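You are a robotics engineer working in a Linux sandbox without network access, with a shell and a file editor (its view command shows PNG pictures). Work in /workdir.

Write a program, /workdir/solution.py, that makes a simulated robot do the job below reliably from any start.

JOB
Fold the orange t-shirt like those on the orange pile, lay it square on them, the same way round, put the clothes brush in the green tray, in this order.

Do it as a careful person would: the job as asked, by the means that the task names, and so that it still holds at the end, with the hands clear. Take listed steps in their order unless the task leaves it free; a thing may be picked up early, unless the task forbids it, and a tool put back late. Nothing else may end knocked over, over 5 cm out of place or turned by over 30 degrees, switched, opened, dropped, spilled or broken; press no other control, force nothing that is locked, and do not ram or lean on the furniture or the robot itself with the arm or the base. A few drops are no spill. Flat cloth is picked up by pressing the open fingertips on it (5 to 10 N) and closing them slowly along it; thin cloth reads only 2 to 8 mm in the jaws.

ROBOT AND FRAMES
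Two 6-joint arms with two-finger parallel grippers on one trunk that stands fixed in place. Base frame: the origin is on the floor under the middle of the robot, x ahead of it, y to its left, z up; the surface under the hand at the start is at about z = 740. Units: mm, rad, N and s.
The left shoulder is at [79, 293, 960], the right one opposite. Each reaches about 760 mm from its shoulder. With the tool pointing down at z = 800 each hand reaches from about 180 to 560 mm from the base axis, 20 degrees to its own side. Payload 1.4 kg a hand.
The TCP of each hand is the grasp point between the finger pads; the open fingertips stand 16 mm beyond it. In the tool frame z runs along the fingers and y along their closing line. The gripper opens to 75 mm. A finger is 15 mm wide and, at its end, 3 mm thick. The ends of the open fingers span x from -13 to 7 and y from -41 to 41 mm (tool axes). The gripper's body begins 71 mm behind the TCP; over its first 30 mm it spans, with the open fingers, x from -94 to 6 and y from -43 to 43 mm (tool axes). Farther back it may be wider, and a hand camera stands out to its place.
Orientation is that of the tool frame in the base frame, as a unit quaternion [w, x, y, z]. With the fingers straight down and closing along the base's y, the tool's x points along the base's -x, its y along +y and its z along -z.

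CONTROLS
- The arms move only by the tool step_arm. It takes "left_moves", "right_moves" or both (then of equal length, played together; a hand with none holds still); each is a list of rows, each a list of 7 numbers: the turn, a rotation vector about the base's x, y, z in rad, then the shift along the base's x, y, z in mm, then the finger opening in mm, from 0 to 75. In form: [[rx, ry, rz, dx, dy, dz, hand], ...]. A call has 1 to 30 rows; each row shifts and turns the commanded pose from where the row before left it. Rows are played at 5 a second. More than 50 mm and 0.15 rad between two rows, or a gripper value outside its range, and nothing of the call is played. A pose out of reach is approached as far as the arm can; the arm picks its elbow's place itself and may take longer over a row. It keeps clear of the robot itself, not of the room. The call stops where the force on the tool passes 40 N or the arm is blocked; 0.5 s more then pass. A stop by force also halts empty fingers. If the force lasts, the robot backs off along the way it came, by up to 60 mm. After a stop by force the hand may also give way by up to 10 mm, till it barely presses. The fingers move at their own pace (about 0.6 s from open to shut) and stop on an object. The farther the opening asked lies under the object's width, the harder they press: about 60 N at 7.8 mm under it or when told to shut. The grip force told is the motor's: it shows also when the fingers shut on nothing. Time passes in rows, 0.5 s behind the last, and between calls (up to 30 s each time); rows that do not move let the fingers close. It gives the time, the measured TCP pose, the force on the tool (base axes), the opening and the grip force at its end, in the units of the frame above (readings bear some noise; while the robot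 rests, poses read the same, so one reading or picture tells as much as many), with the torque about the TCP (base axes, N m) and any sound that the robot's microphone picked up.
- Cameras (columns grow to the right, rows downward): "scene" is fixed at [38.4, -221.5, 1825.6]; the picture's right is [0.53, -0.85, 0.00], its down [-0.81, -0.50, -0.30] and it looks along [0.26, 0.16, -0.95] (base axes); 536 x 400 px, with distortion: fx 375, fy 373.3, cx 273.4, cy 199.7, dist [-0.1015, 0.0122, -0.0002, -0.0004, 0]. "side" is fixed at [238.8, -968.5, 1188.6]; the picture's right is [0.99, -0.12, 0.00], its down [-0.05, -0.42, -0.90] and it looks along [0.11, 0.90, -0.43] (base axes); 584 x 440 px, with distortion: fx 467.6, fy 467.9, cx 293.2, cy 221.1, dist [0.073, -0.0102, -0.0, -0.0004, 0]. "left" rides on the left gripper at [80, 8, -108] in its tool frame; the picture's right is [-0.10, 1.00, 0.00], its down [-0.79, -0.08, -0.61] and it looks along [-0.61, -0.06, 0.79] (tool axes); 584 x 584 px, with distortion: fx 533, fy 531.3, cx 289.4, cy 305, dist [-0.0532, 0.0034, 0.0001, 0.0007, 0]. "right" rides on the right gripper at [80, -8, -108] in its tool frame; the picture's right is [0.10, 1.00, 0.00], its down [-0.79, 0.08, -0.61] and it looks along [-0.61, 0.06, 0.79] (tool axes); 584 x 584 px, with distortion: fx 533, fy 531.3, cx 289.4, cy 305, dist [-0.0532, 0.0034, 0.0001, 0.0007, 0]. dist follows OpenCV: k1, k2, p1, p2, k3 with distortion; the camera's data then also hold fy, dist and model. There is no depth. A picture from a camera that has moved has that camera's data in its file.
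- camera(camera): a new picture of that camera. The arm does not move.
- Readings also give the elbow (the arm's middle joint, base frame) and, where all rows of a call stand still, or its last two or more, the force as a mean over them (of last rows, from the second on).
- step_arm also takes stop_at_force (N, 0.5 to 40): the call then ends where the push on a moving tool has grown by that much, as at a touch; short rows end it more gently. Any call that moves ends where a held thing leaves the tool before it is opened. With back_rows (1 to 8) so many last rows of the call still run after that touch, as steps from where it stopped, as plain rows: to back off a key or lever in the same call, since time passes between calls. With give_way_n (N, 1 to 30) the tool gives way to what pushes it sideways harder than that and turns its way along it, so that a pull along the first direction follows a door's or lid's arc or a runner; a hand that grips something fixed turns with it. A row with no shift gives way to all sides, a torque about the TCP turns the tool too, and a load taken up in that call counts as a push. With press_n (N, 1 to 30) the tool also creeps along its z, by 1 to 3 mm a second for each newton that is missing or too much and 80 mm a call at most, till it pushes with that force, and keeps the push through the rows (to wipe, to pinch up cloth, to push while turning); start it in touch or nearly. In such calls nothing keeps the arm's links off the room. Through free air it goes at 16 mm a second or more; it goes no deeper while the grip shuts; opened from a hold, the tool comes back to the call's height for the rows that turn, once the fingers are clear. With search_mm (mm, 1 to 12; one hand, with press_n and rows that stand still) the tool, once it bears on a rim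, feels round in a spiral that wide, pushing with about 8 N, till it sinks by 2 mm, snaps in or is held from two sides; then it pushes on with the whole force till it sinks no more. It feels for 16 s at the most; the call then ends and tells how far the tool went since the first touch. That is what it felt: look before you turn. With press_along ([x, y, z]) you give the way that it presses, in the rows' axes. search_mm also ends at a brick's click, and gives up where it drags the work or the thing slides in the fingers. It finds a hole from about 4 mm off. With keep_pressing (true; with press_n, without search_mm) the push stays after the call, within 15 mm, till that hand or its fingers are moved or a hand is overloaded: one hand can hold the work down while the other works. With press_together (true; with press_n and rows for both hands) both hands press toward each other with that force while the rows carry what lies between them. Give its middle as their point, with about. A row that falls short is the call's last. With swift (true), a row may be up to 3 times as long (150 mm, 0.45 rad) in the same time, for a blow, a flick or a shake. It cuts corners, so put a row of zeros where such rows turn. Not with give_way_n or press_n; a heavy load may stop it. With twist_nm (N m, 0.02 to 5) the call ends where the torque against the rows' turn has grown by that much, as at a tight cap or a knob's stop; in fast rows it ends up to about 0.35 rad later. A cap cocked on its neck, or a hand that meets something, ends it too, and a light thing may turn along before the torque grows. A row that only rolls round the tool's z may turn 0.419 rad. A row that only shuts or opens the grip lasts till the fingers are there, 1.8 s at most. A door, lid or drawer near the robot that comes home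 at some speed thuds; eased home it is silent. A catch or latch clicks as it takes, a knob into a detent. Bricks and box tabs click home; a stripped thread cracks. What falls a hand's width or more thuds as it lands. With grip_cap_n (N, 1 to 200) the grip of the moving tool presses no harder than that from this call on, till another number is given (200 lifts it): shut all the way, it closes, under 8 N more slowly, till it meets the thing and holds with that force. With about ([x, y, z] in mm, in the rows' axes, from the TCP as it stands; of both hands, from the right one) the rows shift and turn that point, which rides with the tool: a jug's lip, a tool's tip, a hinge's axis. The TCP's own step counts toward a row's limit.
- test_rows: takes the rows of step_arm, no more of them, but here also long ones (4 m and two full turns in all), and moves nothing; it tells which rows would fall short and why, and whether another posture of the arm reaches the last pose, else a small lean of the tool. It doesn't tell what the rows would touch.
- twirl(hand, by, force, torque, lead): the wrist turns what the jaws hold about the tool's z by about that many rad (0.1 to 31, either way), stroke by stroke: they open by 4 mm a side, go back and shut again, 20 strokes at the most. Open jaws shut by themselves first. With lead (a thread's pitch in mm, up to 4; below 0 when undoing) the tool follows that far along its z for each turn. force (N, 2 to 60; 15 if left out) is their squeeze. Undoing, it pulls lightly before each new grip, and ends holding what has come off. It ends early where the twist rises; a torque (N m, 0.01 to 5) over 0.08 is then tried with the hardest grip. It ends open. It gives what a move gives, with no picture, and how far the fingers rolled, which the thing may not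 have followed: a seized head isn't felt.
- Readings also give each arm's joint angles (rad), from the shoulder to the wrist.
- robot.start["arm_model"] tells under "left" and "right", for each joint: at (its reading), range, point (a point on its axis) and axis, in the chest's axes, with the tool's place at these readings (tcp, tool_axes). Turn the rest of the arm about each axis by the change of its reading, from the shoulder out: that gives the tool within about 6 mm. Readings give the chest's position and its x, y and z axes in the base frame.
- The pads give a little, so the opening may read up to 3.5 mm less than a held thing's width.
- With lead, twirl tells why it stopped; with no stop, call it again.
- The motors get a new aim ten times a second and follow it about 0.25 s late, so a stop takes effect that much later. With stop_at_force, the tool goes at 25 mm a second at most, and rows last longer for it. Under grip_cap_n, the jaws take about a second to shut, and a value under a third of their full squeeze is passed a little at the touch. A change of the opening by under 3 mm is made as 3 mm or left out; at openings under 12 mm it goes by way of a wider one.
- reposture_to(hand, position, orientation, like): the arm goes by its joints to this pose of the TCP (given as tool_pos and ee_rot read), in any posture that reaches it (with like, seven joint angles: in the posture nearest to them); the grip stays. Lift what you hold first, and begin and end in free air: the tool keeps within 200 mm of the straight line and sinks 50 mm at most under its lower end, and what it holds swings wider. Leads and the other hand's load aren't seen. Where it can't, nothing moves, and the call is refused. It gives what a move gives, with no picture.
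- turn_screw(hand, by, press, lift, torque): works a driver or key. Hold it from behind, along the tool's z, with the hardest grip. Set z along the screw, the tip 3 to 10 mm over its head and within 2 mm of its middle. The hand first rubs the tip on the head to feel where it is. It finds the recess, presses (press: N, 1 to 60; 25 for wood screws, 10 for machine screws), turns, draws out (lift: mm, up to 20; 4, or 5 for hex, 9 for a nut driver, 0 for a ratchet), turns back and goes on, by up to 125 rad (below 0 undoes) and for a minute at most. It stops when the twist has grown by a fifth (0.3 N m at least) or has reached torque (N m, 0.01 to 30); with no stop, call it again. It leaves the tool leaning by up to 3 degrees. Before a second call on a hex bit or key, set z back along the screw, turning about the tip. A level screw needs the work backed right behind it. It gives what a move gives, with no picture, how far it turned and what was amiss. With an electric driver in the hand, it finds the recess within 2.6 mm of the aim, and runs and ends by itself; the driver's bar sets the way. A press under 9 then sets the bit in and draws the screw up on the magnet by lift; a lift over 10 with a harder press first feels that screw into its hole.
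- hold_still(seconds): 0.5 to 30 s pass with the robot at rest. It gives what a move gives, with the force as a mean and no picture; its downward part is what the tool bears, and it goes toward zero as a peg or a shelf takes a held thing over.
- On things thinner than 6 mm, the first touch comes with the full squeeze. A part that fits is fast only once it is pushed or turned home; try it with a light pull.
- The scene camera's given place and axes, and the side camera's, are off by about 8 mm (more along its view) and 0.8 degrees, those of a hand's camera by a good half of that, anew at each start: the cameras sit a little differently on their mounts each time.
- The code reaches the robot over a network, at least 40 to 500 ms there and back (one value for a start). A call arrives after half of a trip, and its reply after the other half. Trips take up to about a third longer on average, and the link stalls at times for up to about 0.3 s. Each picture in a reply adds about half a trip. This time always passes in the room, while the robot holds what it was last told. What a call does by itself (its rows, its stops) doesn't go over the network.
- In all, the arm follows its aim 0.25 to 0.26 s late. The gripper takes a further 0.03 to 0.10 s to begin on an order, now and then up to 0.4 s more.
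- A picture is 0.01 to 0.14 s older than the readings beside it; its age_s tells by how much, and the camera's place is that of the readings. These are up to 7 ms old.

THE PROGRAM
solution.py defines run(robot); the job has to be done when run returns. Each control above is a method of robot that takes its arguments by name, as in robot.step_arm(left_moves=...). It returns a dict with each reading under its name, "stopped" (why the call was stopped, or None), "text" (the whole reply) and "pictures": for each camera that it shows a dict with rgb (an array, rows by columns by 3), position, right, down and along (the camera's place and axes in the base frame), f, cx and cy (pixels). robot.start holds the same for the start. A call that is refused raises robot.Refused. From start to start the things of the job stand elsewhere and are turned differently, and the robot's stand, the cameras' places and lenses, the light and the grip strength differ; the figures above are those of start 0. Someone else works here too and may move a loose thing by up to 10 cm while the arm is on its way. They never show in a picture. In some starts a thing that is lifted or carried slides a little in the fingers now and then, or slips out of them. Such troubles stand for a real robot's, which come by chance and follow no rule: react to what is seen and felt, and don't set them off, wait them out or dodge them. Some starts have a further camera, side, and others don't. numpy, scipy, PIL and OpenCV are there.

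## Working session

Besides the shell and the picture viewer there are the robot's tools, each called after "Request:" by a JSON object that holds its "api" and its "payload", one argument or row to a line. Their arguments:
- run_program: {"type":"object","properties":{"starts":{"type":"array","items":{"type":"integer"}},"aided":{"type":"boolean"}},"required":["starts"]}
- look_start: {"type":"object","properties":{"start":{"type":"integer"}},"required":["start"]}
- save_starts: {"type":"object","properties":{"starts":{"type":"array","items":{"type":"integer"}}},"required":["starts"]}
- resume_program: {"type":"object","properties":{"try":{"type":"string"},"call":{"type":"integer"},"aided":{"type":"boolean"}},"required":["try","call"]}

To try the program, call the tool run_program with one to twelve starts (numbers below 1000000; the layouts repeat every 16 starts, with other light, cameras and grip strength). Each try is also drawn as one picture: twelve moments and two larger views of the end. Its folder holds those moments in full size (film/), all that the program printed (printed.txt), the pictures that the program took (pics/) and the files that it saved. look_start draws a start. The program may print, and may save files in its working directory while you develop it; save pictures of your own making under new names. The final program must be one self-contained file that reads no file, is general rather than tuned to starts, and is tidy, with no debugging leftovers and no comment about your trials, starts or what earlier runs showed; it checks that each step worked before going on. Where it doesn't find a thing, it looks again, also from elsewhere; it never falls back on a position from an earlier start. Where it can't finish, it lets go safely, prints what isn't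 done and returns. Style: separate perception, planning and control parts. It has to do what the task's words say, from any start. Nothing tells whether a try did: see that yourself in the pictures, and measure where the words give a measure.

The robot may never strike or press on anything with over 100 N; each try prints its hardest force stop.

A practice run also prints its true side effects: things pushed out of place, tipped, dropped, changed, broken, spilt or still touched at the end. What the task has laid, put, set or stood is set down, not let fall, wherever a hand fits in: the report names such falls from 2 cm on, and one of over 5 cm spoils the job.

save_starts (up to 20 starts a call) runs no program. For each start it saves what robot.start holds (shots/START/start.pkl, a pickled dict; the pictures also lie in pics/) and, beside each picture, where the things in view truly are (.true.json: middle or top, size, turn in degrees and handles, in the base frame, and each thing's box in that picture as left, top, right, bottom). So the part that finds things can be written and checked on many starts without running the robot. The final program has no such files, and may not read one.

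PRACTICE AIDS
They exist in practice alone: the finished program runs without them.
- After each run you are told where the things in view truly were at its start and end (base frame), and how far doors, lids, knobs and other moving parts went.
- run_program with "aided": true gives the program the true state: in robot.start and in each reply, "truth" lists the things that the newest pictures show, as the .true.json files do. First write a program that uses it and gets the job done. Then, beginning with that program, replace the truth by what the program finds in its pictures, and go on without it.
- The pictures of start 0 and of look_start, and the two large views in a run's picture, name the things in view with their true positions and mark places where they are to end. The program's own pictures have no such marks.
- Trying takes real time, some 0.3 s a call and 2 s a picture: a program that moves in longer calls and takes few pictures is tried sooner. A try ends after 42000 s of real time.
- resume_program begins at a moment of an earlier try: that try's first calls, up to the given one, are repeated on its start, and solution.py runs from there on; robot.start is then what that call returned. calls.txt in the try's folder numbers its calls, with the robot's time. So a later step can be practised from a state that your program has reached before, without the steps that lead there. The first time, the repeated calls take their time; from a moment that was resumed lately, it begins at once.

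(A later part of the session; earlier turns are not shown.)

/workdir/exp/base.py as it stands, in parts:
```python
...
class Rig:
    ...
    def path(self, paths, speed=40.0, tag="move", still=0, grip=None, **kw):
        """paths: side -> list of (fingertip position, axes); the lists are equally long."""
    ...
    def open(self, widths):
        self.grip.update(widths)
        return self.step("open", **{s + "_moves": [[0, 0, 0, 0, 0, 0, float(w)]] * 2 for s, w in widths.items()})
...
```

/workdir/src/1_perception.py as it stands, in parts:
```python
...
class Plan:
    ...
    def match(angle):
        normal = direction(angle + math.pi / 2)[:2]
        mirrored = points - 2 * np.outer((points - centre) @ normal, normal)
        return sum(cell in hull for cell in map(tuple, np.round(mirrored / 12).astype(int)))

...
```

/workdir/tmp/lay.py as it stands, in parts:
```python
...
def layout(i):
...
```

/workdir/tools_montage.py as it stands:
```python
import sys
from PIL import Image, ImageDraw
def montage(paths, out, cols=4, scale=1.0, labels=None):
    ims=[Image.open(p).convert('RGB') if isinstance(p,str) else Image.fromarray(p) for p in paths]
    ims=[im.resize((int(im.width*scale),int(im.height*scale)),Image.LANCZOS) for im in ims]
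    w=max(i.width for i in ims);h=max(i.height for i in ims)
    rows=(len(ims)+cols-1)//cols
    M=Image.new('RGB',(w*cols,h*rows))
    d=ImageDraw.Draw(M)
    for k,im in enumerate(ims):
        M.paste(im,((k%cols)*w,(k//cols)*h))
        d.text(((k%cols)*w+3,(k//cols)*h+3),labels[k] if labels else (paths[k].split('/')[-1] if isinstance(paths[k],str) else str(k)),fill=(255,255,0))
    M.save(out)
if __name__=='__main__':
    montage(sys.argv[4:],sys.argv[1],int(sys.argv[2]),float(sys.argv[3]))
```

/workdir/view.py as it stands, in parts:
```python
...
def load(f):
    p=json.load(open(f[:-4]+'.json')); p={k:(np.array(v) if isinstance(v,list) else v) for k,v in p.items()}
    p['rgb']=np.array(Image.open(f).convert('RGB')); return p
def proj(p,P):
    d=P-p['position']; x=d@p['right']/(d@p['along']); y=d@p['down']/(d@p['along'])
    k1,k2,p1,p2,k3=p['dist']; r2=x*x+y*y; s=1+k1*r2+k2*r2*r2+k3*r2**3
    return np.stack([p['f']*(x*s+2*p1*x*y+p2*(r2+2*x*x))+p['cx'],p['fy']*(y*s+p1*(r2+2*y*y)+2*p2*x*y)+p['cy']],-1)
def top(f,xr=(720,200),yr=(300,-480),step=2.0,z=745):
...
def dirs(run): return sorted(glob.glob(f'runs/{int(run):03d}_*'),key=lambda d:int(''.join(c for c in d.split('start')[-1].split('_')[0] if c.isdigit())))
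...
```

Request:
{"api": "run_program", "payload": {
  "starts": [0,3,14],
  "aided": true
}}

```text
start 0: the program ran to its end; ended at 264 s after 100 calls; force stops 0; side effects: none; picture: runs/014_start0/film.png
truly, at the start (base frame, mm): orange shop t-shirt middle [462.0, 35.0, 742.0], its own corners (two of the hem, then the upper outer ends) [[672.0, -109.0, 742.0], [662.0, 192.0, 743.0], [353.0, 261.0, 743.0], [369.0, -199.0, 743.0]], the middle of its top edge [282.0, 29.0, 742.0], 100% lying open; clothes brush middle [363.0, 385.0, 755.0], turned -51.0 degrees; green tray top [405.0, -495.0, 744.0], turned -90.0 degrees; folded orange t-shirt middle [377.0, -326.0, 770.0], turned -76.0 degrees; folded orange t-shirt middle [384.0, -327.0, 750.0], turned -78.0 degrees
truly, at the end (base frame, mm): orange shop t-shirt middle [367.0, -351.0, 795.0], its own corners (two of the hem, then the upper outer ends) [[451.0, -267.0, 788.0], [445.0, -377.0, 790.0], [409.0, -317.0, 785.0], [411.0, -397.0, 802.0]], the middle of its top edge [466.0, -333.0, 782.0], 26% lying open; clothes brush middle [400.0, -500.0, 759.0], turned -92.0 degrees; green tray top [405.0, -495.0, 744.0], turned -90.0 degrees; folded orange t-shirt middle [377.0, -326.0, 770.0], turned -76.0 degrees; folded orange t-shirt middle [384.0, -327.0, 750.0], turned -78.0 degrees

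start 3: the program ran to its end; ended at 147 s after 60 calls; force stops 0; side effects: none; picture: runs/014_start3/film.png
truly, at the start (base frame, mm): orange shop t-shirt middle [562.0, 185.0, 742.0], its own corners (two of the hem, then the upper outer ends) [[772.0, 41.0, 742.0], [762.0, 342.0, 743.0], [453.0, 411.0, 743.0], [469.0, -49.0, 743.0]], the middle of its top edge [382.0, 179.0, 742.0], 100% lying open; clothes brush middle [480.0, 567.0, 755.0], turned -38.0 degrees; green tray top [505.0, -345.0, 744.0], turned -90.0 degrees; folded orange t-shirt middle [496.0, -166.0, 770.0], turned -86.0 degrees; folded orange t-shirt middle [503.0, -171.0, 750.0], turned -88.0 degrees; green tray middle [505.0, -345.0, 750.0], turned -90.0 degrees
truly, at the end (base frame, mm): orange shop t-shirt middle [524.0, 196.0, 746.0], its own corners (two of the hem, then the upper outer ends) [[650.0, 375.0, 751.0], [507.0, 410.0, 742.0], [533.0, 98.0, 741.0], [688.0, 58.0, 742.0]], the middle of its top edge [458.0, 30.0, 742.0], 70% lying open; clothes brush middle [480.0, 567.0, 755.0], turned -38.0 degrees; green tray top [505.0, -345.0, 744.0], turned -90.0 degrees; green tray middle [505.0, -345.0, 750.0], turned -90.0 degrees; folded orange t-shirt middle [498.0, -165.0, 770.0], turned -86.0 degrees; folded orange t-shirt middle [504.0, -171.0, 750.0], turned -88.0 degrees
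Not done: folding the shirt onto the pile; putting the brush in the tray (the fingers get no hold of the shirt).

start 14: the program ran to its end; ended at 245 s after 107 calls; force stops 0; side effects: none; picture: runs/014_start14/film.png
truly, at the start (base frame, mm): orange shop t-shirt middle [412.0, 135.0, 742.0], its own corners (two of the hem, then the upper outer ends) [[622.0, -9.0, 742.0], [612.0, 292.0, 743.0], [303.0, 361.0, 743.0], [319.0, -99.0, 743.0]], the middle of its top edge [232.0, 129.0, 742.0], 100% lying open; clothes brush middle [256.0, 396.0, 755.0], turned -179.0 degrees; green tray top [355.0, -395.0, 744.0], turned -90.0 degrees; folded orange t-shirt middle [338.0, -214.0, 770.0], turned -83.0 degrees; folded orange t-shirt middle [345.0, -216.0, 750.0], turned -85.0 degrees; green tray middle [355.0, -395.0, 750.0], turned -90.0 degrees
truly, at the end (base frame, mm): orange shop t-shirt middle [329.0, -226.0, 796.0], its own corners (two of the hem, then the upper outer ends) [[427.0, -171.0, 788.0], [418.0, -250.0, 794.0], [380.0, -184.0, 791.0], [360.0, -291.0, 802.0]], the middle of its top edge [423.0, -225.0, 790.0], 25% lying open; clothes brush middle [346.0, -402.0, 759.0], turned 90.0 degrees; green tray top [355.0, -395.0, 744.0], turned -90.0 degrees; folded orange t-shirt middle [338.0, -214.0, 770.0], turned -83.0 degrees; green tray middle [355.0, -395.0, 750.0], turned -90.0 degrees; folded orange t-shirt middle [345.0, -216.0, 750.0], turned -85.0 degrees
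Not done: putting the brush in the tray (the tray is not to be seen).
```

```bash
cd /workdir && cut -c1-215 runs/014_start3/log.txt | grep -v "brush \[" | head -120
```

```text
[1] travel<survey<stack_shirt t=2.6 cpu=0.0 | l10 [223 414 962] [35  5  0] F=[-2 -2 -2] w=75.0 | r10 [ 257 -334  960] [-10   5   0] F=[-2  1 -2] w=75.0
[2] camera scene survey<stack_shirt
{'name': 'orange shop t-shirt', 'centre': [562.0, 185.0, 742.0], 'top_z': 748.0, 'own_corners': [[772.0, 41.0, 742.0], [762.0, 342.0, 743.0], [453.0, 411.0, 743.0], [469.0, -49.0, 743.0]], 'lies_open': 1.0, 'neck': 
   > find shirt with its pile (546,183,742 -177.5d 394x300) (468,-181,742 0.0d 200x188)
[3] travel<survey<stack_shirt t=5.0 cpu=0.2 | l6 [259 333 958] [9 5 0] F=[2 1 1] w=75.0 | r6 [ 257 -336  961] [-10   5   0] F=[2 0 1] w=75.0
[4] camera scene survey<stack_shirt
{'name': 'orange shop t-shirt', 'centre': [562.0, 185.0, 742.0], 'top_z': 748.0, 'own_corners': [[772.0, 41.0, 742.0], [762.0, 342.0, 743.0], [453.0, 411.0, 743.0], [469.0, -49.0, 743.0]], 'lies_open': 1.0, 'neck': 
   > find shirt with its pile (546,183,742 -177.5d 394x300) (468,-181,742 0.0d 200x188)
[5] travel<touch_print<survey<stack_shirt t=8.7 cpu=0.3 | l12 [471 179 754] [ 0 10  0] F=[0 0 1] w=75.0
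[6] grip<press<touch_print<survey<stack_shirt t=10.8 cpu=0.0 | l7 [471 179 745] [ 0 10  0] F=[0 0 1] w=75.0
[7] camera left touch_print<survey<stack_shirt
[8] rise<touch_print<survey<stack_shirt t=12.3 cpu=0.0 | l3 [469 178 812] [ 0 10  0] F=[ 2  0 -4] w=75.0
   > touch_print left [470.6 178.9 745.2] [10.  7.  0.]
[9] travel<survey<stack_shirt t=15.1 cpu=0.1 | l10 [255 335 960] [10  5  0] F=[ 1 -1 -2] w=75.0
[10] travel<touch_print<survey<stack_shirt t=18.1 cpu=0.1 | r11 [ 457 -170  793] [ 6 10  0] F=[0 0 2] w=75.0
[11] grip<press<touch_print<survey<stack_shirt t=20.6 cpu=0.0 | r9 [ 457 -170  783] [ 6 10  1] F=[ 1 -1  2] w=75.0
[12] camera right touch_print<survey<stack_shirt
[13] rise<touch_print<survey<stack_shirt t=22.1 cpu=0.0 | r3 [ 455 -170  849] [ 6 10  0] F=[ 1 -2 -2] w=75.0
   > touch_print right [ 456.6 -169.8  782.8] [15.  9.  0.]
[14] travel<approach<slide<stack_shirt t=26.8 cpu=0.6 | l15 [680 305 767] [-38  32   6] F=[ 9  1 -2] w=0.0 | r15 [422  88 775] [-9 12  1] F=[-7 -7  0] w=0.0
[15] camera scene disturbed<approach<slide<stack_shirt
{'name': 'orange shop t-shirt', 'centre': [562.0, 185.0, 742.0], 'top_z': 748.0, 'own_corners': [[772.0, 41.0, 742.0], [762.0, 342.0, 743.0], [453.0, 411.0, 743.0], [469.0, -49.0, 743.0]], 'lies_open': 1.0, 'neck': 
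   > disturbed  False
[16] slide<slide<stack_shirt t=28.3 cpu=0.2 | l1 [688 303 756] [-36  34   8] F=[-11   0   1] w=0.0 | r1 [419  87 749] [-8 11  1] F=[-4 -6  4] w=0.0
[17] grip<press<slide<slide<stack_shirt t=30.0 cpu=0.0 | l5 [685 304 740] [-36  33   7] F=[-4  0  2] w=0.0 | r5 [419  87 749] [-8 11  1] F=[4 5 8] w=0.0
[18] slide<slide<stack_shirt t=36.8 cpu=0.0 | l30 [444 321 737] [45 14 -2] F=[5 2 7] w=0.0 | r30 [597  30 753] [73 35 -9] F=[5 4 7] w=0.0
[19] slide<slide<stack_shirt t=38.5 cpu=0.0 | l5 [429 310 736] [51 14 -3] F=[4 3 9] w=0.0 | r5 [610  37 753] [ 79  38 -13] F=[-7 -4  5] w=0.0
[20] rise<slide<slide<stack_shirt t=39.9 cpu=0.0 | l3 [403 307 802] [51 10  0] F=[ 2  1 -2] w=0.0 | r3 [606  32 813] [ 78  39 -13] F=[10  5 -1] w=0.0
[21] travel<find_garment<slide<stack_shirt t=44.4 cpu=0.0 | l19 [259 333 958] [10  5  0] F=[2 0 0] w=0.0 | r19 [ 259 -334  959] [-10   5   0] F=[3 0 2] w=0.0
[22] camera scene find_garment<slide<stack_shirt
{'name': 'orange shop t-shirt', 'centre': [532.0, 186.0, 742.0], 'top_z': 748.0, 'own_corners': [[709.0, 363.0, 742.0], [413.0, 404.0, 742.0], [300.0, 130.0, 722.0], [742.0, 48.0, 742.0]], 'lies_open': 1.0, 'neck': 
   > find shirt (519,199,742 -96.8d 383x301)
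[23] travel<approach<take<fold_sides<stack_shirt t=49.7 cpu=0.1 | l19 [483 373 776] [-97   0   0] F=[-2  0  2] w=45.4 | r19 [442  45 777] [83  8  0] F=[-6 -6  1] w=45.1
[24] camera scene disturbed<approach<take<fold_sides<stack_shi
{'name': 'orange shop t-shirt', 'centre': [532.0, 186.0, 742.0], 'top_z': 748.0, 'own_corners': [[709.0, 363.0, 742.0], [413.0, 404.0, 742.0], [300.0, 130.0, 722.0], [742.0, 48.0, 742.0]], 'lies_open': 1.0, 'neck': 
   > disturbed  False
[25] pinch<take<fold_sides<stack_shirt t=51.1 cpu=0.0 | l1 [481 373 745] [-97   0   0] F=[1 0 1] w=45.4 | r1 [441  42 748] [83  7  0] F=[-9 -7  2] w=45.1
[26] pinch<take<fold_sides<stack_shirt t=60.0 cpu=0.0 | l13 [480 377 736] [-97  -1  -1] F=[-4 -2 10] w=4.2 | r13 [450  41 745] [83  7 -2] F=[ 1  1 12] w=3.8
[27] fold_sides<stack_shirt t=63.7 cpu=0.2 | l14 [632 350 915] [-98  -6  18] F=[-5  0 -1] w=4.0 | r14 [583  21 906] [ 83  40 -14] F=[6 3 1] w=3.6
[28] fold_sides<stack_shirt t=68.0 cpu=0.0 | l18 [444 380 750] [-97  -1   1] F=[2 0 1] w=4.0 | r18 [406  47 755] [84  8  0] F=[5 5 0] w=3.6
[29] grip<fold_sides<stack_shirt t=69.3 cpu=0.0 | l2 [444 380 750] [-97  -1   1] F=[ 1 -1 -2] w=30.0 | r2 [406  47 756] [84  8  0] F=[2 2 0] w=29.6
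[30] rise<fold_sides<stack_shirt t=70.6 cpu=0.0 | l3 [444 380 819] [-96  -1   1] F=[ 2  0 -2] w=30.0 | r3 [406  47 823] [84  8  0] F=[-2 -3 -1] w=29.6
[31] travel<find_garment<fold_sides<stack_shirt t=74.9 cpu=0.0 | l18 [258 334 961] [9 5 0] F=[2 0 0] w=30.0 | r18 [ 258 -334  964] [-10   5   0] F=[1 0 0] w=29.6
[32] camera scene find_garment<fold_sides<stack_shirt
{'name': 'orange shop t-shirt', 'centre': [516.0, 186.0, 746.0], 'top_z': 765.0, 'own_corners': [[665.0, 366.0, 742.0], [487.0, 400.0, 742.0], [532.0, 92.0, 741.0], [689.0, 48.0, 743.0]], 'lies_open': 0.74, 'neck': 
   > find shirt (523,206,742 -89.1d 396x229)
[33] travel<approach<take<fold_sides<stack_shirt t=80.0 cpu=0.1 | l19 [554 364 775] [-96   0   0] F=[0 0 1] w=44.9 | r19 [513  35 775] [82 24  0] F=[-8 -6  1] w=44.5
[34] camera scene disturbed<approach<take<fold_sides<stack_shi
{'name': 'orange shop t-shirt', 'centre': [516.0, 186.0, 746.0], 'top_z': 765.0, 'own_corners': [[665.0, 366.0, 742.0], [487.0, 400.0, 742.0], [532.0, 92.0, 741.0], [689.0, 48.0, 743.0]], 'lies_open': 0.74, 'neck': 
   > disturbed  False
[35] pinch<take<fold_sides<stack_shirt t=81.2 cpu=0.1 | l1 [555 365 745] [-97   0   0] F=[ 0 -1  2] w=44.9 | r1 [516  34 750] [82 23  0] F=[-6 -4  7] w=44.5
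[36] pinch<take<fold_sides<stack_shirt t=85.4 cpu=0.0 STOP=stopped in row 10 (right hand): the held thing left the tool; the commanded pose is now th | l13 [552 368 738] [-97  -1  -1] F=[ 3 -1  3] w=5.7 | r13 [513  
[37] pinch<take<fold_sides<stack_shirt t=87.3 cpu=0.0 | l4 [551 368 736] [-97  -1  -1] F=[-4 -1 11] w=1.9 | r4 [513  38 749] [82 24  1] F=[ 0  0 11] w=3.4
[38] grip<take<fold_sides<stack_shirt t=88.6 cpu=0.0 | l2 [567 368 738] [-97  -2   2] F=[ 1 -1  7] w=44.3 | r2 [526  41 751] [82 25 -2] F=[7 2 8] w=44.3
[39] rise<take<fold_sides<stack_shirt t=89.9 cpu=0.0 | l3 [549 367 798] [-97  -1  -1] F=[ 0  0 -2] w=44.7 | r3 [513  35 807] [82 26  0] F=[-4 -2 -2] w=44.5
[40] travel<find_garment<take<fold_sides<stack_sh t=94.4 cpu=0.0 | l19 [262 334 962] [10  6  0] F=[2 0 1] w=44.7 | r19 [ 258 -336  965] [-10   6   0] F=[ 2 -1  1] w=44.5
[41] camera scene find_garment<take<fold_sides<stack_shirt
{'name': 'orange shop t-shirt', 'centre': [518.0, 188.0, 746.0], 'top_z': 767.0, 'own_corners': [[664.0, 364.0, 752.0], [488.0, 401.0, 742.0], [533.0, 93.0, 741.0], [677.0, 48.0, 742.0]], 'lies_open': 0.71, 'neck': 
   > find shirt (523,208,742 -89.8d 394x218)
[42] travel<approach<take<fold_sides<stack_shirt t=100.0 cpu=0.1 | l19 [580 386 773] [-89  -1   0] F=[0 0 2] w=52.7 | r19 [579  41 771] [85 48 -1] F=[-8 -4  2] w=52.5
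[43] camera scene disturbed<approach<take<fold_sides<stack_shi
{'name': 'orange shop t-shirt', 'centre': [518.0, 188.0, 746.0], 'top_z': 767.0, 'own_corners': [[664.0, 364.0, 752.0], [488.0, 401.0, 742.0], [533.0, 93.0, 741.0], [677.0, 48.0, 742.0]], 'lies_open': 0.71, 'neck': 
   > disturbed  False
[44] pinch<take<fold_sides<stack_shirt t=101.3 cpu=0.0 | l1 [577 382 747] [-90   0   0] F=[-8  0  1] w=52.7 | r1 [586  40 758] [85 47 -2] F=[-6 -1 10] w=52.5
[45] pinch<take<fold_sides<stack_shirt t=107.0 cpu=0.0 | l15 [573 385 736] [-89  -2  -1] F=[-7 -2 13] w=3.4 | r15 [587  40 756] [84 47 -2] F=[-8  0 14] w=0.0
[46] grip<take<fold_sides<stack_shirt t=108.5 cpu=0.0 | l2 [590 386 738] [-90  -2   3] F=[ 6 -1  8] w=44.5 | r2 [587  40 759] [84 47 -2] F=[-7 -1  6] w=45.1
[47] rise<take<fold_sides<stack_shirt t=109.8 cpu=0.0 | l3 [579 380 797] [-90   0   1] F=[ 6  0 -2] w=44.7 | r3 [580  36 818] [85 49 -2] F=[11  5  0] w=45.1
[48] travel<find_garment<take<fold_sides<stack_sh t=114.3 cpu=0.0 | l19 [259 334 963] [10  6  0] F=[2 0 1] w=44.7 | r19 [ 260 -333  963] [-10   6   0] F=[-1  1 -2] w=45.1
[49] camera scene find_garment<take<fold_sides<stack_shirt
{'name': 'orange shop t-shirt', 'centre': [521.0, 192.0, 746.0], 'top_z': 766.0, 'own_corners': [[651.0, 372.0, 753.0], [497.0, 405.0, 742.0], [533.0, 95.0, 741.0], [686.0, 56.0, 742.0]], 'lies_open': 0.71, 'neck': 
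   > find shirt (524,212,742 -89.3d 396x212)
[50] travel<approach<take<fold_sides<stack_shirt t=119.5 cpu=0.1 | l19 [576 391 772] [-89   0   0] F=[1 0 2] w=60.9 | r19 [580  41 771] [84 48  0] F=[-10  -4   2] w=61.1
[51] camera scene disturbed<approach<take<fold_sides<stack_shi
{'name': 'orange shop t-shirt', 'centre': [521.0, 192.0, 746.0], 'top_z': 766.0, 'own_corners': [[651.0, 372.0, 753.0], [497.0, 405.0, 742.0], [533.0, 95.0, 741.0], [686.0, 56.0, 742.0]], 'lies_open': 0.71, 'neck': 
   > disturbed  False
[52] pinch<take<fold_sides<stack_shirt t=120.7 cpu=0.0 | l1 [581 388 750] [-89   0   0] F=[0 0 2] w=60.9 | r1 [588  41 757] [83 47 -2] F=[-9  0 14] w=61.1
[53] pinch<take<fold_sides<stack_shirt t=135.4 cpu=0.0 | l17 [571 392 736] [-89  -2  -2] F=[-5 -2 15] w=5.9 | r17 [589  41 756] [83 47 -2] F=[-3  2 14] w=0.0
[54] grip<take<fold_sides<stack_shirt t=137.0 cpu=0.0 | l2 [589 392 738] [-90  -2   2] F=[-6 -2  8] w=44.5 | r2 [589  41 759] [83 47 -2] F=[6 6 8] w=44.5
[55] rise<take<fold_sides<stack_shirt t=138.3 cpu=0.0 | l3 [579 386 796] [-90  -1   1] F=[-4  0 -2] w=44.7 | r3 [585  41 823] [84 49 -2] F=[-5 -2 -1] w=44.5
[56] travel<find_garment<take<fold_sides<stack_sh t=142.8 cpu=0.0 | l19 [258 336 964] [10  6  0] F=[ 2 -2  0] w=44.7 | r19 [ 256 -335  960] [-10   6   0] F=[2 0 1] w=44.5
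[57] camera scene find_garment<take<fold_sides<stack_shirt
{'name': 'orange shop t-shirt', 'centre': [524.0, 196.0, 746.0], 'top_z': 766.0, 'own_corners': [[650.0, 375.0, 751.0], [507.0, 410.0, 742.0], [533.0, 98.0, 741.0], [688.0, 58.0, 742.0]], 'lies_open': 0.7, 'neck': [
   > find shirt (527,216,742 -90.5d 396x202)
[58] grip<let_go t=144.5 cpu=0.1 | l2 [258 336 964] [10  6  0] F=[2 0 1] w=74.8 | r2 [ 256 -335  960] [-10   5   0] F=[ 0  0 -1] w=74.5
[59] travel<let_go t=146.4 cpu=0.0 | l6 [256 334 961] [10  5  0] F=[1 1 2] w=74.8 | r6 [ 256 -334  959] [-10   5   0] F=[2 0 0] w=74.5
[60] camera side 
```

View /workdir/runs/014_start0/film.png

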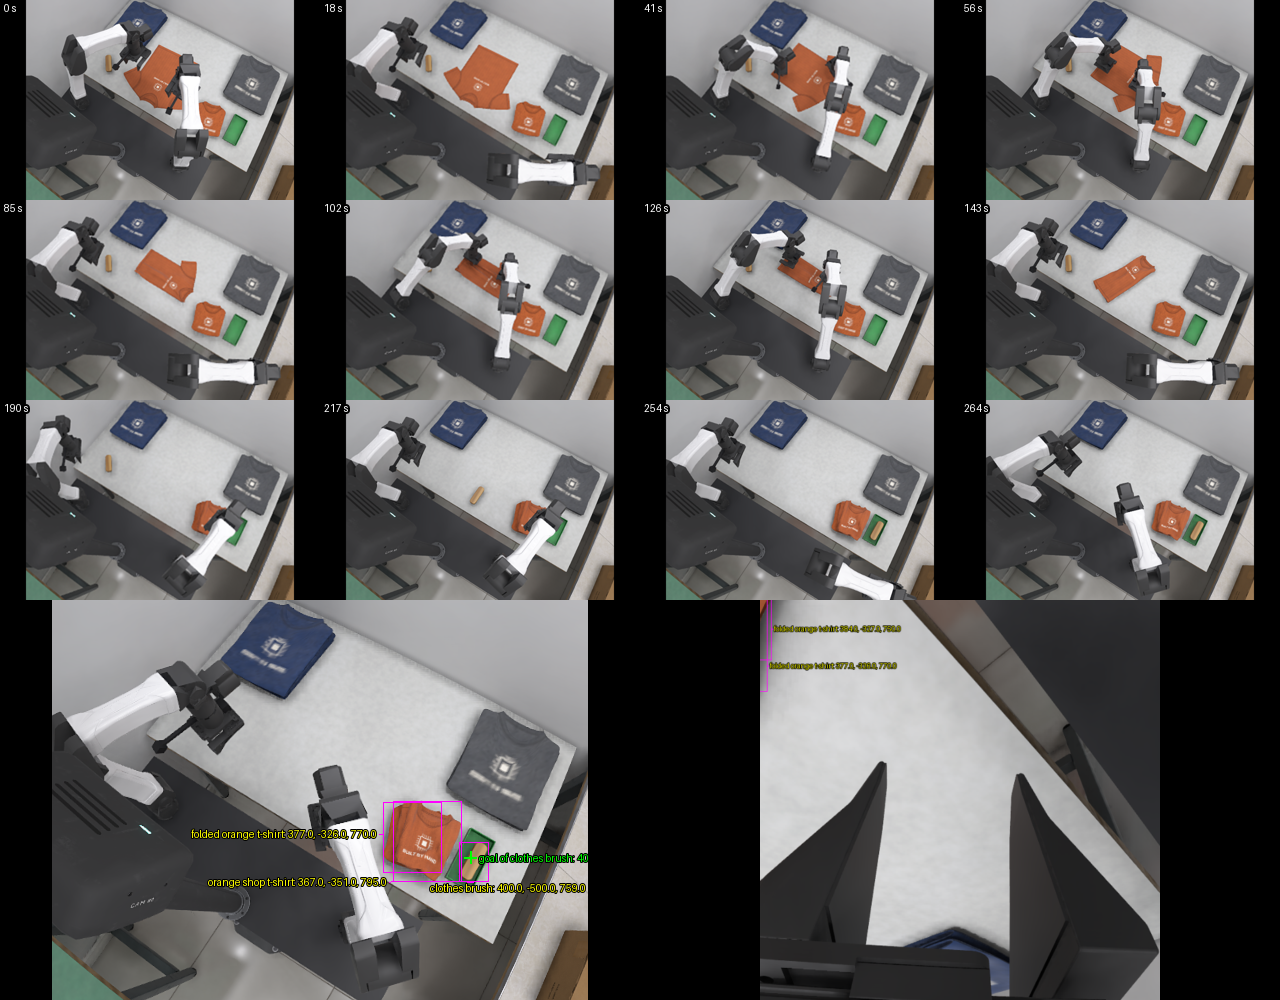

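```bash
cd /workdir && cat > v3.py <<'E'
"""v3.py RUN [ONLY]: one row per start: every find_garment picture top-down, then the pile at the end (scene, side)"""
import sys,glob,re,os,ast,numpy as np,cv2
from view import load,proj,top,dirs
from tools_montage import montage
sys.path.insert(0,'tmp'); from lay import layout
S=int(os.environ.get('S',200)); N=int(os.environ.get('N',4)); K=int(os.environ.get('K',1))
def crop(f,c,half,size):
    p=load(f); uv=proj(p,np.array(c,float)); d=(np.array(c)-p['position'])@p['along']; r=half*p['f']/d
    M=np.array([[size/2/r,0,size/2-uv[0]*size/2/r],[0,size/2/r,size/2-uv[1]*size/2/r]])
    return cv2.warpAffine(p['rgb'],M,(size,size),flags=cv2.INTER_CUBIC)
ims=[];lab=[]; black=np.zeros((S,S,3),np.uint8)
for d in dirs(sys.argv[1]):
    n=int(d.split('start')[-1])
    if sys.argv[2:] and str(n) not in sys.argv[2].split(','): continue
    L=layout(n%16); pl=L['folded orange t-shirt']; pc=np.array(pl['centre']); sc=np.array(L['orange shop t-shirt']['centre'])
    log=open(d+'/log.txt').read()
    ks=re.findall(r'\[(\d+)\] camera scene find_garment',log)
    ks=ks[-N:] if os.environ.get('LAST') else ks[:N]
    for k in ks:
        ims.append(top(f'{d}/pics/{int(k):03d}_scene.png',(sc[0]+280,sc[0]-260),(sc[1]+260,sc[1]-280),540/S)[:S,:S]); lab.append(f'{n} {k}')
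    for _ in range(N-len(ks)): ims.append(black); lab.append('')
    for cam in ('right','side'):
        k=re.findall(r'\[(\d+)\] camera %s (?:inspect|$)'%cam,log,re.M)
        if not k: ims.append(black); lab.append(''); continue
        f=f'{d}/pics/{int(k[-1]):03d}_{cam}.png'
        ims.append(crop(f,pc+[0,0,15],150,S) if cam=='side' else top(f,(pc[0]+160,pc[0]-160),(pc[1]+160,pc[1]-160),320/S,z=795)[:S,:S]); lab.append(f'{n}')
montage(ims,'tmp/a.png',(N+2)*K,1,lab)
E
cat > an.py <<'E'
"""an.py RUN: per start: calibration, errors of what was found (found - true), pinches, the end in the pile's frame"""
import sys,re,ast,numpy as np
from view import dirs
sys.path.insert(0,'tmp'); from lay import layout
def I(a): return ','.join(f'{x:.0f}' for x in np.ravel(a))
for d in dirs(sys.argv[1]):
    n=int(d.split('start')[-1])
    if sys.argv[2:] and str(n) not in sys.argv[2].split(','): continue
    pl=layout(n%16)['folded orange t-shirt']; pc=np.array(pl['centre'][:2]); th=np.radians(pl['yaw']+90); F=np.array([[np.cos(th),np.sin(th)],[-np.sin(th),np.cos(th)]])
    out=[f'== {n}']; t=None; lines=open(d+'/log.txt').read().split('\n')
    for i,l in enumerate(lines):
        if l.startswith('{'): t=ast.literal_eval(l)
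        m=re.match(r'   > touch_print (\w)\w+ (.*)',l)
        if m: v=re.findall(r'-?[\d.]+',m[2]); out.append(f'cal{m[1]} z{float(v[2]):.0f} {I(list(map(float,v[3:5])))}')
        m=re.match(r'   > find (shirt|pile) \((.*?)\)',l)
        if m:
            x,y,z,h,a,b=map(float,re.findall(r'-?[\d.]+',m[2]))
            if m[1]=='pile': out.append(f'| pile e={I(F@([x,y]-pc))} {h-np.degrees(th):.0f}d {a:.0f}x{b:.0f} z{z:.0f}')
            elif t:
                u=np.array([np.cos(np.radians(h)),np.sin(np.radians(h))]); G=np.array([u,[-u[1],u[0]]]); c=(np.array(t['own_corners']+[t['neck']])[:,:2]-[x,y])@G.T
                out.append(f'\n   {h:.0f}d {a:.0f}x{b:.0f} hem {I(c[:2])} cuff {I(c[2:4])} neck {I(c[4])} z{t["top_z"]:.0f} o{t["lies_open"]}')
            else: out.append(f'| {h:.0f}d {a:.0f}x{b:.0f}')
        if re.match(r'\[\d+\] pinch',l) and not re.match(r'\[\d+\] pinch',lines[i+1]) and not lines[i+1].startswith('      NOTE'):
            out.append('P '+'/'.join(re.findall(r'w=([\d.]+)',l))+' z'+'/'.join(z for z in re.findall(r'\| [lr]\d+ \[ *-?\d+ +-?\d+ +(\d+)\]',l)))
        if 'STOP' in l: out.append('STOP('+re.search(r'\] (\w+)',l)[1]+')')
        if 'NOTE' in l: out.append('NOTE('+l[11:50]+')')
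        if 'disturbed  True' in l: out.append('MOVED')
    if t:
        out.append(f'\n   END c {I(F@(np.array(t["centre"][:2])-pc))} neck {I(F@(np.array(t["neck"][:2])-pc))} hem {I((np.array(t["own_corners"])[:2,:2]-pc)@F.T)} zh {I(np.array(t["own_corners"])[:,2])} top {t["top_z"]:.0f} o{t["lies_open"]}'+(f' corners {" ".join(I(x) for x in (np.array(t["corners"])[:,:2]-pc)@F.T)}' if 'corners' in t else ''))
    print(' '.join(out))
E
python3 an.py 014; S=260 python3 v3.py 014; grep -v "^{" runs/014_start14/log.txt | sed -n '/lay_on_pile/,$p' | cut -c1-190 | grep -v "brush \[" | head -75
```

```text
== 0 call z745 5,-1 calr z789 1,-3 
   -93d 383x297 hem -193,154,-191,-143 cuff 102,-227,116,230 neck 184,1 z750 o1.0 STOP(pinch) P 3.2/3.2 z740/740 
   -83d 384x206 hem -171,122,-191,-19 cuff 108,-10,146,147 neck 177,-91 z767 o0.7 P 4.3/5.2 z739/741 
   -92d 385x150 hem -197,27,-181,-14 cuff 100,22,114,-39 neck 184,7 z770 o0.46 
   -24d 382x157 hem -193,46,-181,-20 cuff 104,22,115,-38 neck 188,7 z769 o0.48 | pile e=-11,-3 0d 176x162 z787 STOP(pinch) P 6.2/6.4 z747/740 
   END c -16,-22 neck 85,-28 hem 86,39,54,-66 zh 788,790,785,802 top 822 o0.26
== 3 call z745 10,7 calr z783 15,9 
   -97d 383x301 hem -185,169,-191,-130 cuff 94,-209,124,239 neck 186,8 z748 o1.0 P 4.2/3.8 z736/745 
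   -89d 396x229 hem -158,144,-195,-33 cuff 114,7,161,163 neck 186,-75 z765 o0.74 STOP(pinch) P 1.9/3.4 z736/749 
   -90d 394x218 hem -156,142,-193,-34 cuff 115,10,161,153 neck 188,-59 z767 o0.71 P 3.4/0.0 z736/756 
   -89d 396x212 hem -158,129,-193,-25 cuff 117,8,158,160 neck 187,-64 z766 o0.71 P 5.9/0.0 z736/756 
   -90d 396x202 hem -160,122,-194,-22 cuff 118,7,157,162 neck 187,-67 z766 o0.7 
   END c 53,359 neck -24,198 hem 191,529,51,574 zh 751,742,741,742 top 766 o0.7
== 14 call z747 9,-13 calr z790 2,-12 
   -94d 380x297 hem -203,152,-198,-148 cuff 90,-230,107,228 neck 176,-2 z747 o1.0 P 4.8/3.2 z742/743 
   -86d 388x195 hem -180,113,-193,-34 cuff 116,17,136,146 neck 171,-92 z763 o0.69 STOP(pinch) P 2.9/3.2 z742/743 
   -94d 384x150 hem -204,28,-190,-24 cuff 101,50,104,-50 neck 175,6 z768 o0.47 
   -24d 385x155 hem -200,43,-188,-16 cuff 108,58,107,-44 neck 182,14 z766 o0.49 | pile e=-13,-9 0d 176x166 z788 P 5.3/4.6 z746/743 
   END c -10,-11 neck 83,-21 hem 94,32,75,-45 zh 788,794,791,802 top 820 o0.25
[51] camera scene lay_on_pile<stack_shirt
   > find pile (326,-225,788 7.0d 176x166)
[52] travel<approach<take<lay_on_pile<stack_shirt t=133.8 cpu=0.1 | l23 [429 148 780] [-114   34    0] F=[-1  0  2] w=55.1 | r23 [394  61 780] [66 34  0] F=[ 0 -1  2] w=54.6
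[53] camera scene disturbed<approach<take<lay_on_pile<stack_sh
   > disturbed  False
[54] pinch<take<lay_on_pile<stack_shirt t=135.0 cpu=0.0 | l1 [431 145 752] [-114   34    0] F=[-2  1  2] w=55.1 | r1 [394  62 751] [66 34  0] F=[-1  0  2] w=54.6
[55] pinch<take<lay_on_pile<stack_shirt t=140.9 cpu=0.0 | l15 [430 138 746] [-114   37    0] F=[-2  2 13] w=5.3 | r15 [404  77 743] [67 39  0] F=[-3 -3 11] w=4.6
[56] lay_on_pile<stack_shirt t=144.3 cpu=0.2 | l11 [426 141 999] [-104   52    8] F=[6 0 2] w=5.3 | r11 [392  61 995] [66 52  0] F=[ 0  0 -2] w=4.4
[57] lay_on_pile<stack_shirt t=149.2 cpu=0.0 | l21 [ 466 -172 1007] [-83  56  35] F=[-3  4 -1] w=5.1 | r21 [ 472 -243 1007] [ 92  55 -33] F=[-3  2 -2] w=4.4
[58] lay_on_pile<stack_shirt t=155.2 cpu=0.0 | l26 [ 252 -205  816] [-94  35  18] F=[0 2 3] w=4.9 | r26 [ 256 -264  814] [ 94  35 -23] F=[-2  2  1] w=4.4
[59] grip<lay_on_pile<stack_shirt t=156.6 cpu=0.0 | l2 [ 251 -203  815] [-94  35  17] F=[-2  4  0] w=29.9 | r2 [ 255 -264  814] [ 95  34 -23] F=[ 2 -1 -1] w=30.4
[60] lay_on_pile<stack_shirt t=158.5 cpu=0.0 | l6 [ 220 -182  886] [-83  34   0] F=[ 0  1 -2] w=29.9 | r6 [ 237 -288  890] [95 33  1] F=[-2  1 -2] w=30.4
[61] travel<find_brush<stow_brush t=163.6 cpu=0.0 | l22 [222 413 959] [36  5  0] F=[-2 -1 -1] w=29.9 | r22 [ 257 -334  958] [-10   5   0] F=[-2  1 -1] w=30.4
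[62] camera scene find_brush<stow_brush
   > find brush (253,383,768 -90.0d 122x38)
[63] travel<take_brush<carry_brush<stow_brush t=167.1 cpu=0.1 | l10 [255 360 813] [89  0  0] F=[-1  0  2] w=75.0
[64] camera left close_look<take_brush<carry_brush<stow_brush
   > close_look left (257,405,768 -87.0d 128x38)
[65] take_brush<carry_brush<stow_brush t=168.6 cpu=0.0 | l2 [255 403 784] [93  0  0] F=[-2 -2  1] w=75.0
[66] take_brush<carry_brush<stow_brush t=170.7 cpu=0.0 | l5 [259 406 751] [93  0  0] F=[-1  0  2] w=75.0
[67] grip<take_brush<carry_brush<stow_brush t=173.4 cpu=0.0 | l4 [258 406 750] [93  0  0] F=[-2 -2  1] w=37.4
[68] carry_brush<stow_brush t=178.5 cpu=0.0 | l22 [331  -1 791] [0 0 0] F=[ 0 -1  0] w=37.4
[69] carry_brush<stow_brush t=180.6 cpu=0.0 | l5 [330   1 755] [0 0 0] F=[0 0 1] w=37.4
[70] grip<press<carry_brush<stow_brush t=182.3 cpu=0.0 | l5 [330   1 752] [0 0 0] F=[-3  4  4] w=37.4
[71] grip<carry_brush<stow_brush t=183.7 cpu=0.0 | l2 [329   1 751] [0 0 0] F=[-1 -1  2] w=51.3
[72] rise<carry_brush<stow_brush t=185.0 cpu=0.0 | l3 [328   2 818] [0 0 0] F=[ 3 -1 -2] w=51.3
[73] travel<find_brush<stow_brush t=188.5 cpu=0.0 | l14 [258 334 960] [10  5  0] F=[ 0  0 -2] w=51.3 | r14 [ 257 -334  961] [-10   5   0] F=[ 2 -2  1] w=30.4
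[74] camera scene find_brush<stow_brush
   > find brush (329,1,768 -2.6d 118x37)
[75] travel<stow_brush t=191.6 cpu=0.1 | l10 [257 335 962] [10  5  0] F=[-2 -1 -1] w=51.3 | r10 [ 157 -473  961] [-60   5  -1] F=[-2  2 -2] w=30.4
[76] camera scene stow_brush
   > find tray (346,-401,754 0.0d 172x86)
[77] travel<take_brush<carry_brush<stow_brush t=196.2 cpu=0.1 | r17 [305   3 813] [-3  0  0] F=[0 0 1] w=75.0
[78] camera right close_look<take_brush<carry_brush<stow_brush
   > close_look right (330,5,768 -2.6d 118x36)
[79] take_brush<carry_brush<stow_brush t=197.6 cpu=0.0 | r1 [329   5 783] [-3  0  0] F=[-4 -4  2] w=75.0
[80] take_brush<carry_brush<stow_brush t=199.7 cpu=0.0 | r5 [333   4 749] [-2  0  0] F=[0 0 1] w=75.0
[81] grip<take_brush<carry_brush<stow_brush t=202.6 cpu=0.0 | r4 [332   4 749] [-2  0  0] F=[-1  0  2] w=37.4
[82] carry_brush<stow_brush t=207.7 cpu=0.0 | r22 [ 347 -400  793] [0 0 0] F=[-1  0  1] w=37.4
[83] carry_brush<stow_brush t=209.7 cpu=0.0 | r5 [ 345 -402  760] [0 0 0] F=[-1  1  2] w=37.4
[84] grip<press<carry_brush<stow_brush t=211.4 cpu=0.0 | r5 [ 345 -402  755] [0 0 0] F=[1 0 1] w=37.4
[85] grip<carry_brush<stow_brush t=212.8 cpu=0.0 | r2 [ 345 -402  755] [0 0 0] F=[1 0 0] w=51.3
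[86] rise<carry_brush<stow_brush t=214.1 cpu=0.0 | r3 [ 343 -402  823] [0 0 0] F=[ 2 -1 -2] w=51.3
[87] travel<find_brush<stow_brush t=217.6 cpu=0.0 | l14 [256 335 960] [10  5  0] F=[0 0 0] w=51.3 | r14 [ 162 -474  961] [-59   5   0] F=[-1  1 -2] w=51.3
[88] camera scene find_brush<stow_brush
   > find brush (344,-410,768 0.0d 116x36)
[89] camera scene stow_brush
[90] travel<stow_brush t=220.3 cpu=0.2 | l6 [224 414 959] [34  5  0] F=[-1  0  0] w=51.3 | r6 [  94 -496  960] [-80   5   0] F=[-1  2 -2] w=51.3
[91] camera scene stow_brush
[92] travel<stow_brush t=225.8 cpu=0.1 | l22 [253 248 961] [-15   5   0] F=[-3  0 -1] w=51.3 | r22 [ 202 -160  959] [45  5  0] F=[-1 -1 -2] w=51.3
[93] camera scene stow_brush
[94] travel<stow_brush t=229.7 cpu=0.1 | l14 [202 160 961] [-45   5   0] F=[-2  2 -2] w=51.3 | r14 [ 223 -414  961] [-34   5   0] F=[-2  1 -2] w=51.3
[95] camera scene stow_brush
[96] travel<stow_brush t=233.9 cpu=0.1 | l15 [ 202  158 1058] [-45  18   0] F=[-1  0 -2] w=51.3 | r15 [ 200 -159 1061] [45 18  0] F=[ 0  0 -3] w=51.3
[97] camera left stow_brush
[98] camera right stow_brush
[99] travel<stow_brush t=237.4 cpu=0.2 | l10 [ 253  249 1061] [-15  19   0] F=[ 0 -1 -1] w=51.3 | r10 [ 256 -247 1060] [15 18  0] F=[-2 -1 -2] w=51.3
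[100] camera left stow_brush
[101] camera right stow_brush
[102] travel<stow_brush t=241.0 cpu=0.2 | l10 [ 252  352 1058] [15 18  0] F=[1 0 1] w=51.3 | r10 [ 252 -352 1059] [-15  18   0] F=[-1  0 -1] w=51.3
[103] camera left stow_brush
[104] camera right stow_brush
[105] grip<let_go t=243.0 cpu=0.1 | l2 [ 253  352 1059] [15 18  0] F=[-2  0 -2] w=75.0 | r2 [ 253 -353 1059] [-15  18   0] F=[-1  1 -1] w=75.0
[106] travel<let_go t=244.9 cpu=0.0 | l6 [257 335 960] [10  5  0] F=[1 1 1] w=75.0 | r6 [ 256 -335  959] [-10   5   0] F=[-1 -2  1] w=75.0
[107] camera side Traceback (most recent call last):
  File "/workdir/v3.py", line 20, in <module>
    ims.append(top(f'{d}/pics/{int(k):03d}_scene.png',(sc[0]+280,sc[0]-260),(sc[1]+260,sc[1]-280),540/S)[:S,:S]); lab.append(f'{n} {k}')
               ~~~^^^^^^^^^^^^^^^^^^^^^^^^^^^^^^^^^^^^^^^^^^^^^^^^^^^^^^^^^^^^^^^^^^^^^^^^^^^^^^^^^^^^^^
  File "/workdir/view.py", line 13, in top
    p=load(f)
  File "/workdir/view.py", line 6, in load
    p=json.load(open(f[:-4]+'.json')); p={k:(np.array(v) if isinstance(v,list) else v) for k,v in p.items()}
                ~~~~^^^^^^^^^^^^^^^^
FileNotFoundError: [Errno 2] No such file or directory: 'runs/014_start0/pics/022_scene.json'
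```

View /workdir/tmp/a.png

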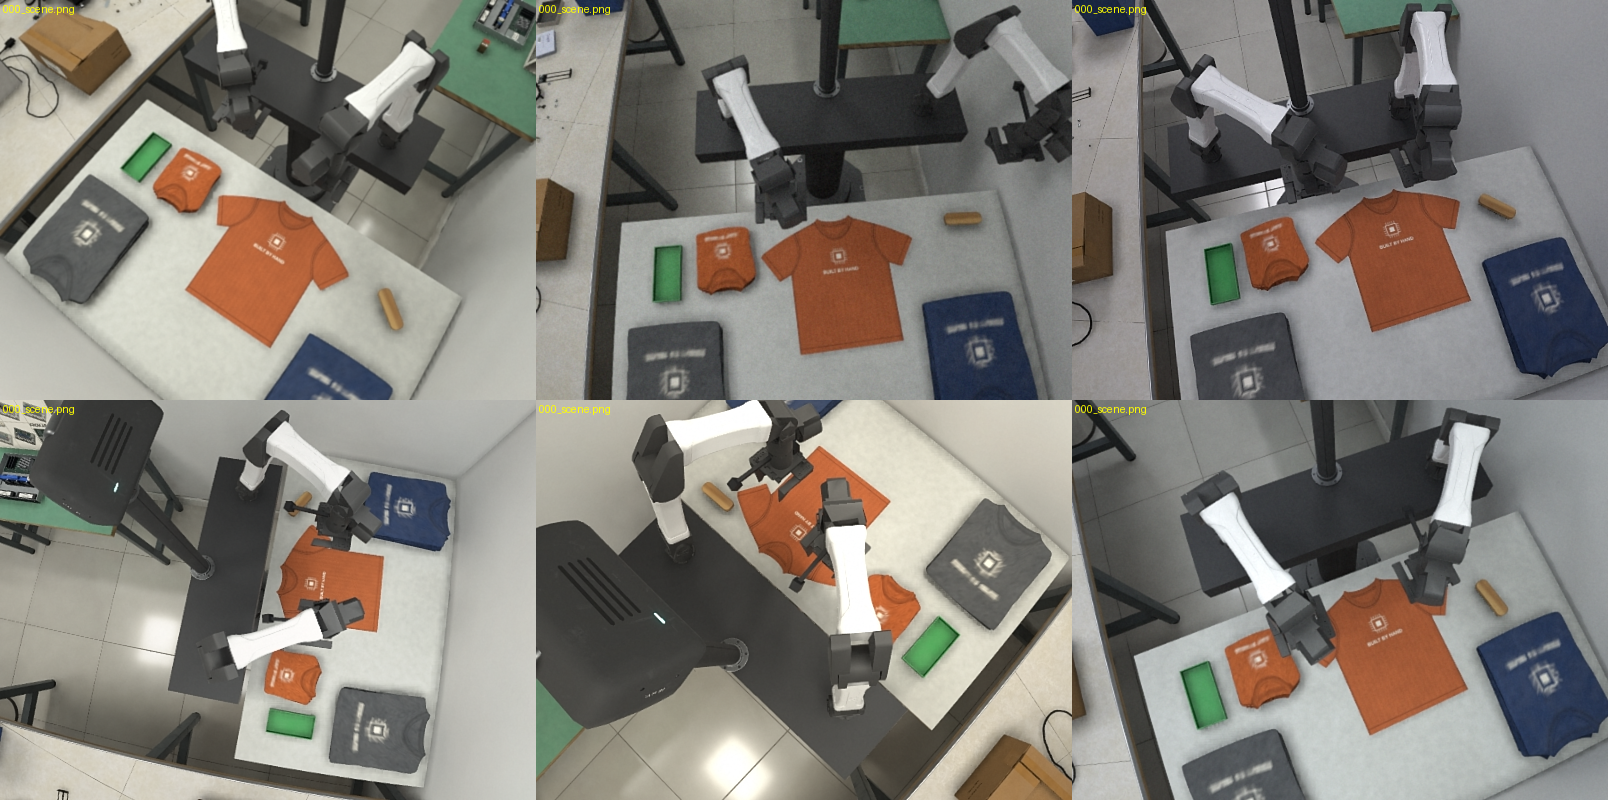

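```bash
cd /workdir && ls runs/014_start0/pics/*.png | xargs -n1 basename | tr '\n' ' '; echo; grep -o "^\[[0-9]*\] camera [a-z]*" runs/014_start0/log.txt | tr '\n' ' '; head -5 runs/014_start0/calls.txt | cut -c1-150; cat view.py
```

```text
000_left.png 000_right.png 000_scene.png 000_side.png 002_scene.png 004_scene.png 008_left.png 015_right.png 019_scene.png 028_scene.png 031_scene.png 044_scene.png 047_scene.png 058_scene.png 060_scene.png 068_scene.png 069_scene.png 071_scene.png 084_scene.png 086_left.png 098_scene.png 100_scene.png 102_right.png 104_right.png 106_right.png 118_scene.png 119_scene.png 121_scene.png 123_scene.png 124_side.png 
[2] camera scene [4] camera scene [7] camera left [12] camera right [15] camera scene [22] camera scene [24] camera scene [33] camera scene [35] camera scene [43] camera scene [45] camera scene [51] camera scene [52] camera scene [54] camera scene [64] camera scene [66] camera left [76] camera scene [78] camera scene [80] camera right [82] camera right [84] camera right [94] camera scene [95] camera scene [97] camera scene [99] camera scene [100] camera side 1 2.7 s step_arm
2 3.0 s camera
3 5.5 s step_arm
4 5.8 s camera
5 9.8 s step_arm
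"""view.py RUN [idx=-1] [cols] : top-down rectified scene pictures of every start of a run"""
import sys,glob,json,numpy as np,cv2
from PIL import Image
from tools_montage import montage
def load(f):
    p=json.load(open(f[:-4]+'.json')); p={k:(np.array(v) if isinstance(v,list) else v) for k,v in p.items()}
    p['rgb']=np.array(Image.open(f).convert('RGB')); return p
def proj(p,P):
    d=P-p['position']; x=d@p['right']/(d@p['along']); y=d@p['down']/(d@p['along'])
    k1,k2,p1,p2,k3=p['dist']; r2=x*x+y*y; s=1+k1*r2+k2*r2*r2+k3*r2**3
    return np.stack([p['f']*(x*s+2*p1*x*y+p2*(r2+2*x*x))+p['cx'],p['fy']*(y*s+p1*(r2+2*y*y)+2*p2*x*y)+p['cy']],-1)
def top(f,xr=(720,200),yr=(300,-480),step=2.0,z=745):
    p=load(f)
    X,Y=np.meshgrid(np.arange(xr[0],xr[1],-step),np.arange(yr[0],yr[1],-step),indexing='ij')
    uv=proj(p,np.stack([X,Y,X*0+z],-1)).astype(np.float32)
    im=cv2.remap(p['rgb'],uv[...,0],uv[...,1],cv2.INTER_CUBIC)
    for x in range(0,1000,100):
        for y in range(-700,700,100):
            r,c=int((xr[0]-x)/step),int((yr[0]-y)/step)
            if 0<=r<im.shape[0] and 0<=c<im.shape[1]: cv2.circle(im,(c,r),2 if (y==0 and x==500) else 1,(0,0,255),-1)
    return im
def dirs(run): return sorted(glob.glob(f'runs/{int(run):03d}_*'),key=lambda d:int(''.join(c for c in d.split('start')[-1].split('_')[0] if c.isdigit())))
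if __name__=='__main__':
    idx=[int(i) for i in (sys.argv[2] if len(sys.argv)>2 else '-1').split(',')]
    ims=[];lab=[]
    for d in dirs(sys.argv[1]):
        fs=sorted(glob.glob(d+'/pics/*scene.png'))
        for i in idx:
            if -len(fs)<=i<len(fs): ims.append(top(fs[i]));lab.append(d[9:]+' '+fs[i].split('/')[-1][:3])
    montage(ims,'tmp/a.png',int(sys.argv[3]) if len(sys.argv)>3 else 4,1,lab)
```

```bash
cd /workdir && cat >> view.py <<'E'
def pictures(d):
    """(call, camera, where, file) for every picture that the program took"""
    import re
    calls=re.findall(r'^\[(\d+)\] camera (\w+) (.*)$',open(d+'/log.txt').read(),re.M)
    fs=[f for f in sorted(glob.glob(d+'/pics/*.png')) if '/000_' not in f]
    return [(int(k),c,w,f) for (k,c,w),f in zip(calls,fs[len(fs)-len(calls):] if len(fs)>len(calls) else fs)]
E
python3 - <<'E'
s=open('/workdir/v3.py').read()
s=s.replace("from view import load,proj,top,dirs","from view import load,proj,top,dirs,pictures")
s=s.replace("""    log=open(d+'/log.txt').read()
    ks=re.findall(r'\\[(\\d+)\\] camera scene find_garment',log)
""","""    P=pictures(d)
    ks=[(k,f) for k,c,w,f in P if c=='scene' and w.startswith('find_garment')]
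""").replace("for k in ks:","for k,f in ks:").replace("top(f'{d}/pics/{int(k):03d}_scene.png',","top(f,")
s=s.replace("""        k=re.findall(r'\\[(\\d+)\\] camera %s (?:inspect|$)'%cam,log,re.M)
""","""        k=[f for k,c,w,f in P if c==cam and (w=='' or w.startswith('inspect'))]
""").replace("f=f'{d}/pics/{int(k[-1]):03d}_{cam}.png'","f=k[-1]")
open('/workdir/v3.py','w').write(s)
E
S=260 python3 v3.py 014
python3 - <<'E'
import sys; sys.path.insert(0,'/workdir')
from view import *
from tools_montage import montage
fs=[f for d in dirs('014') for k,c,w,f in pictures(d) if w.startswith('touch')]
montage(fs,'tmp/b.png',6,0.45)
import cv2
a=cv2.imread('tmp/a.png');b=cv2.imread('tmp/b.png')
b=cv2.resize(b,(a.shape[1],b.shape[0]*a.shape[1]//b.shape[1]))
cv2.imwrite('tmp/a.png',np.vstack([a,b]))
E
```

```text
(no output)
```

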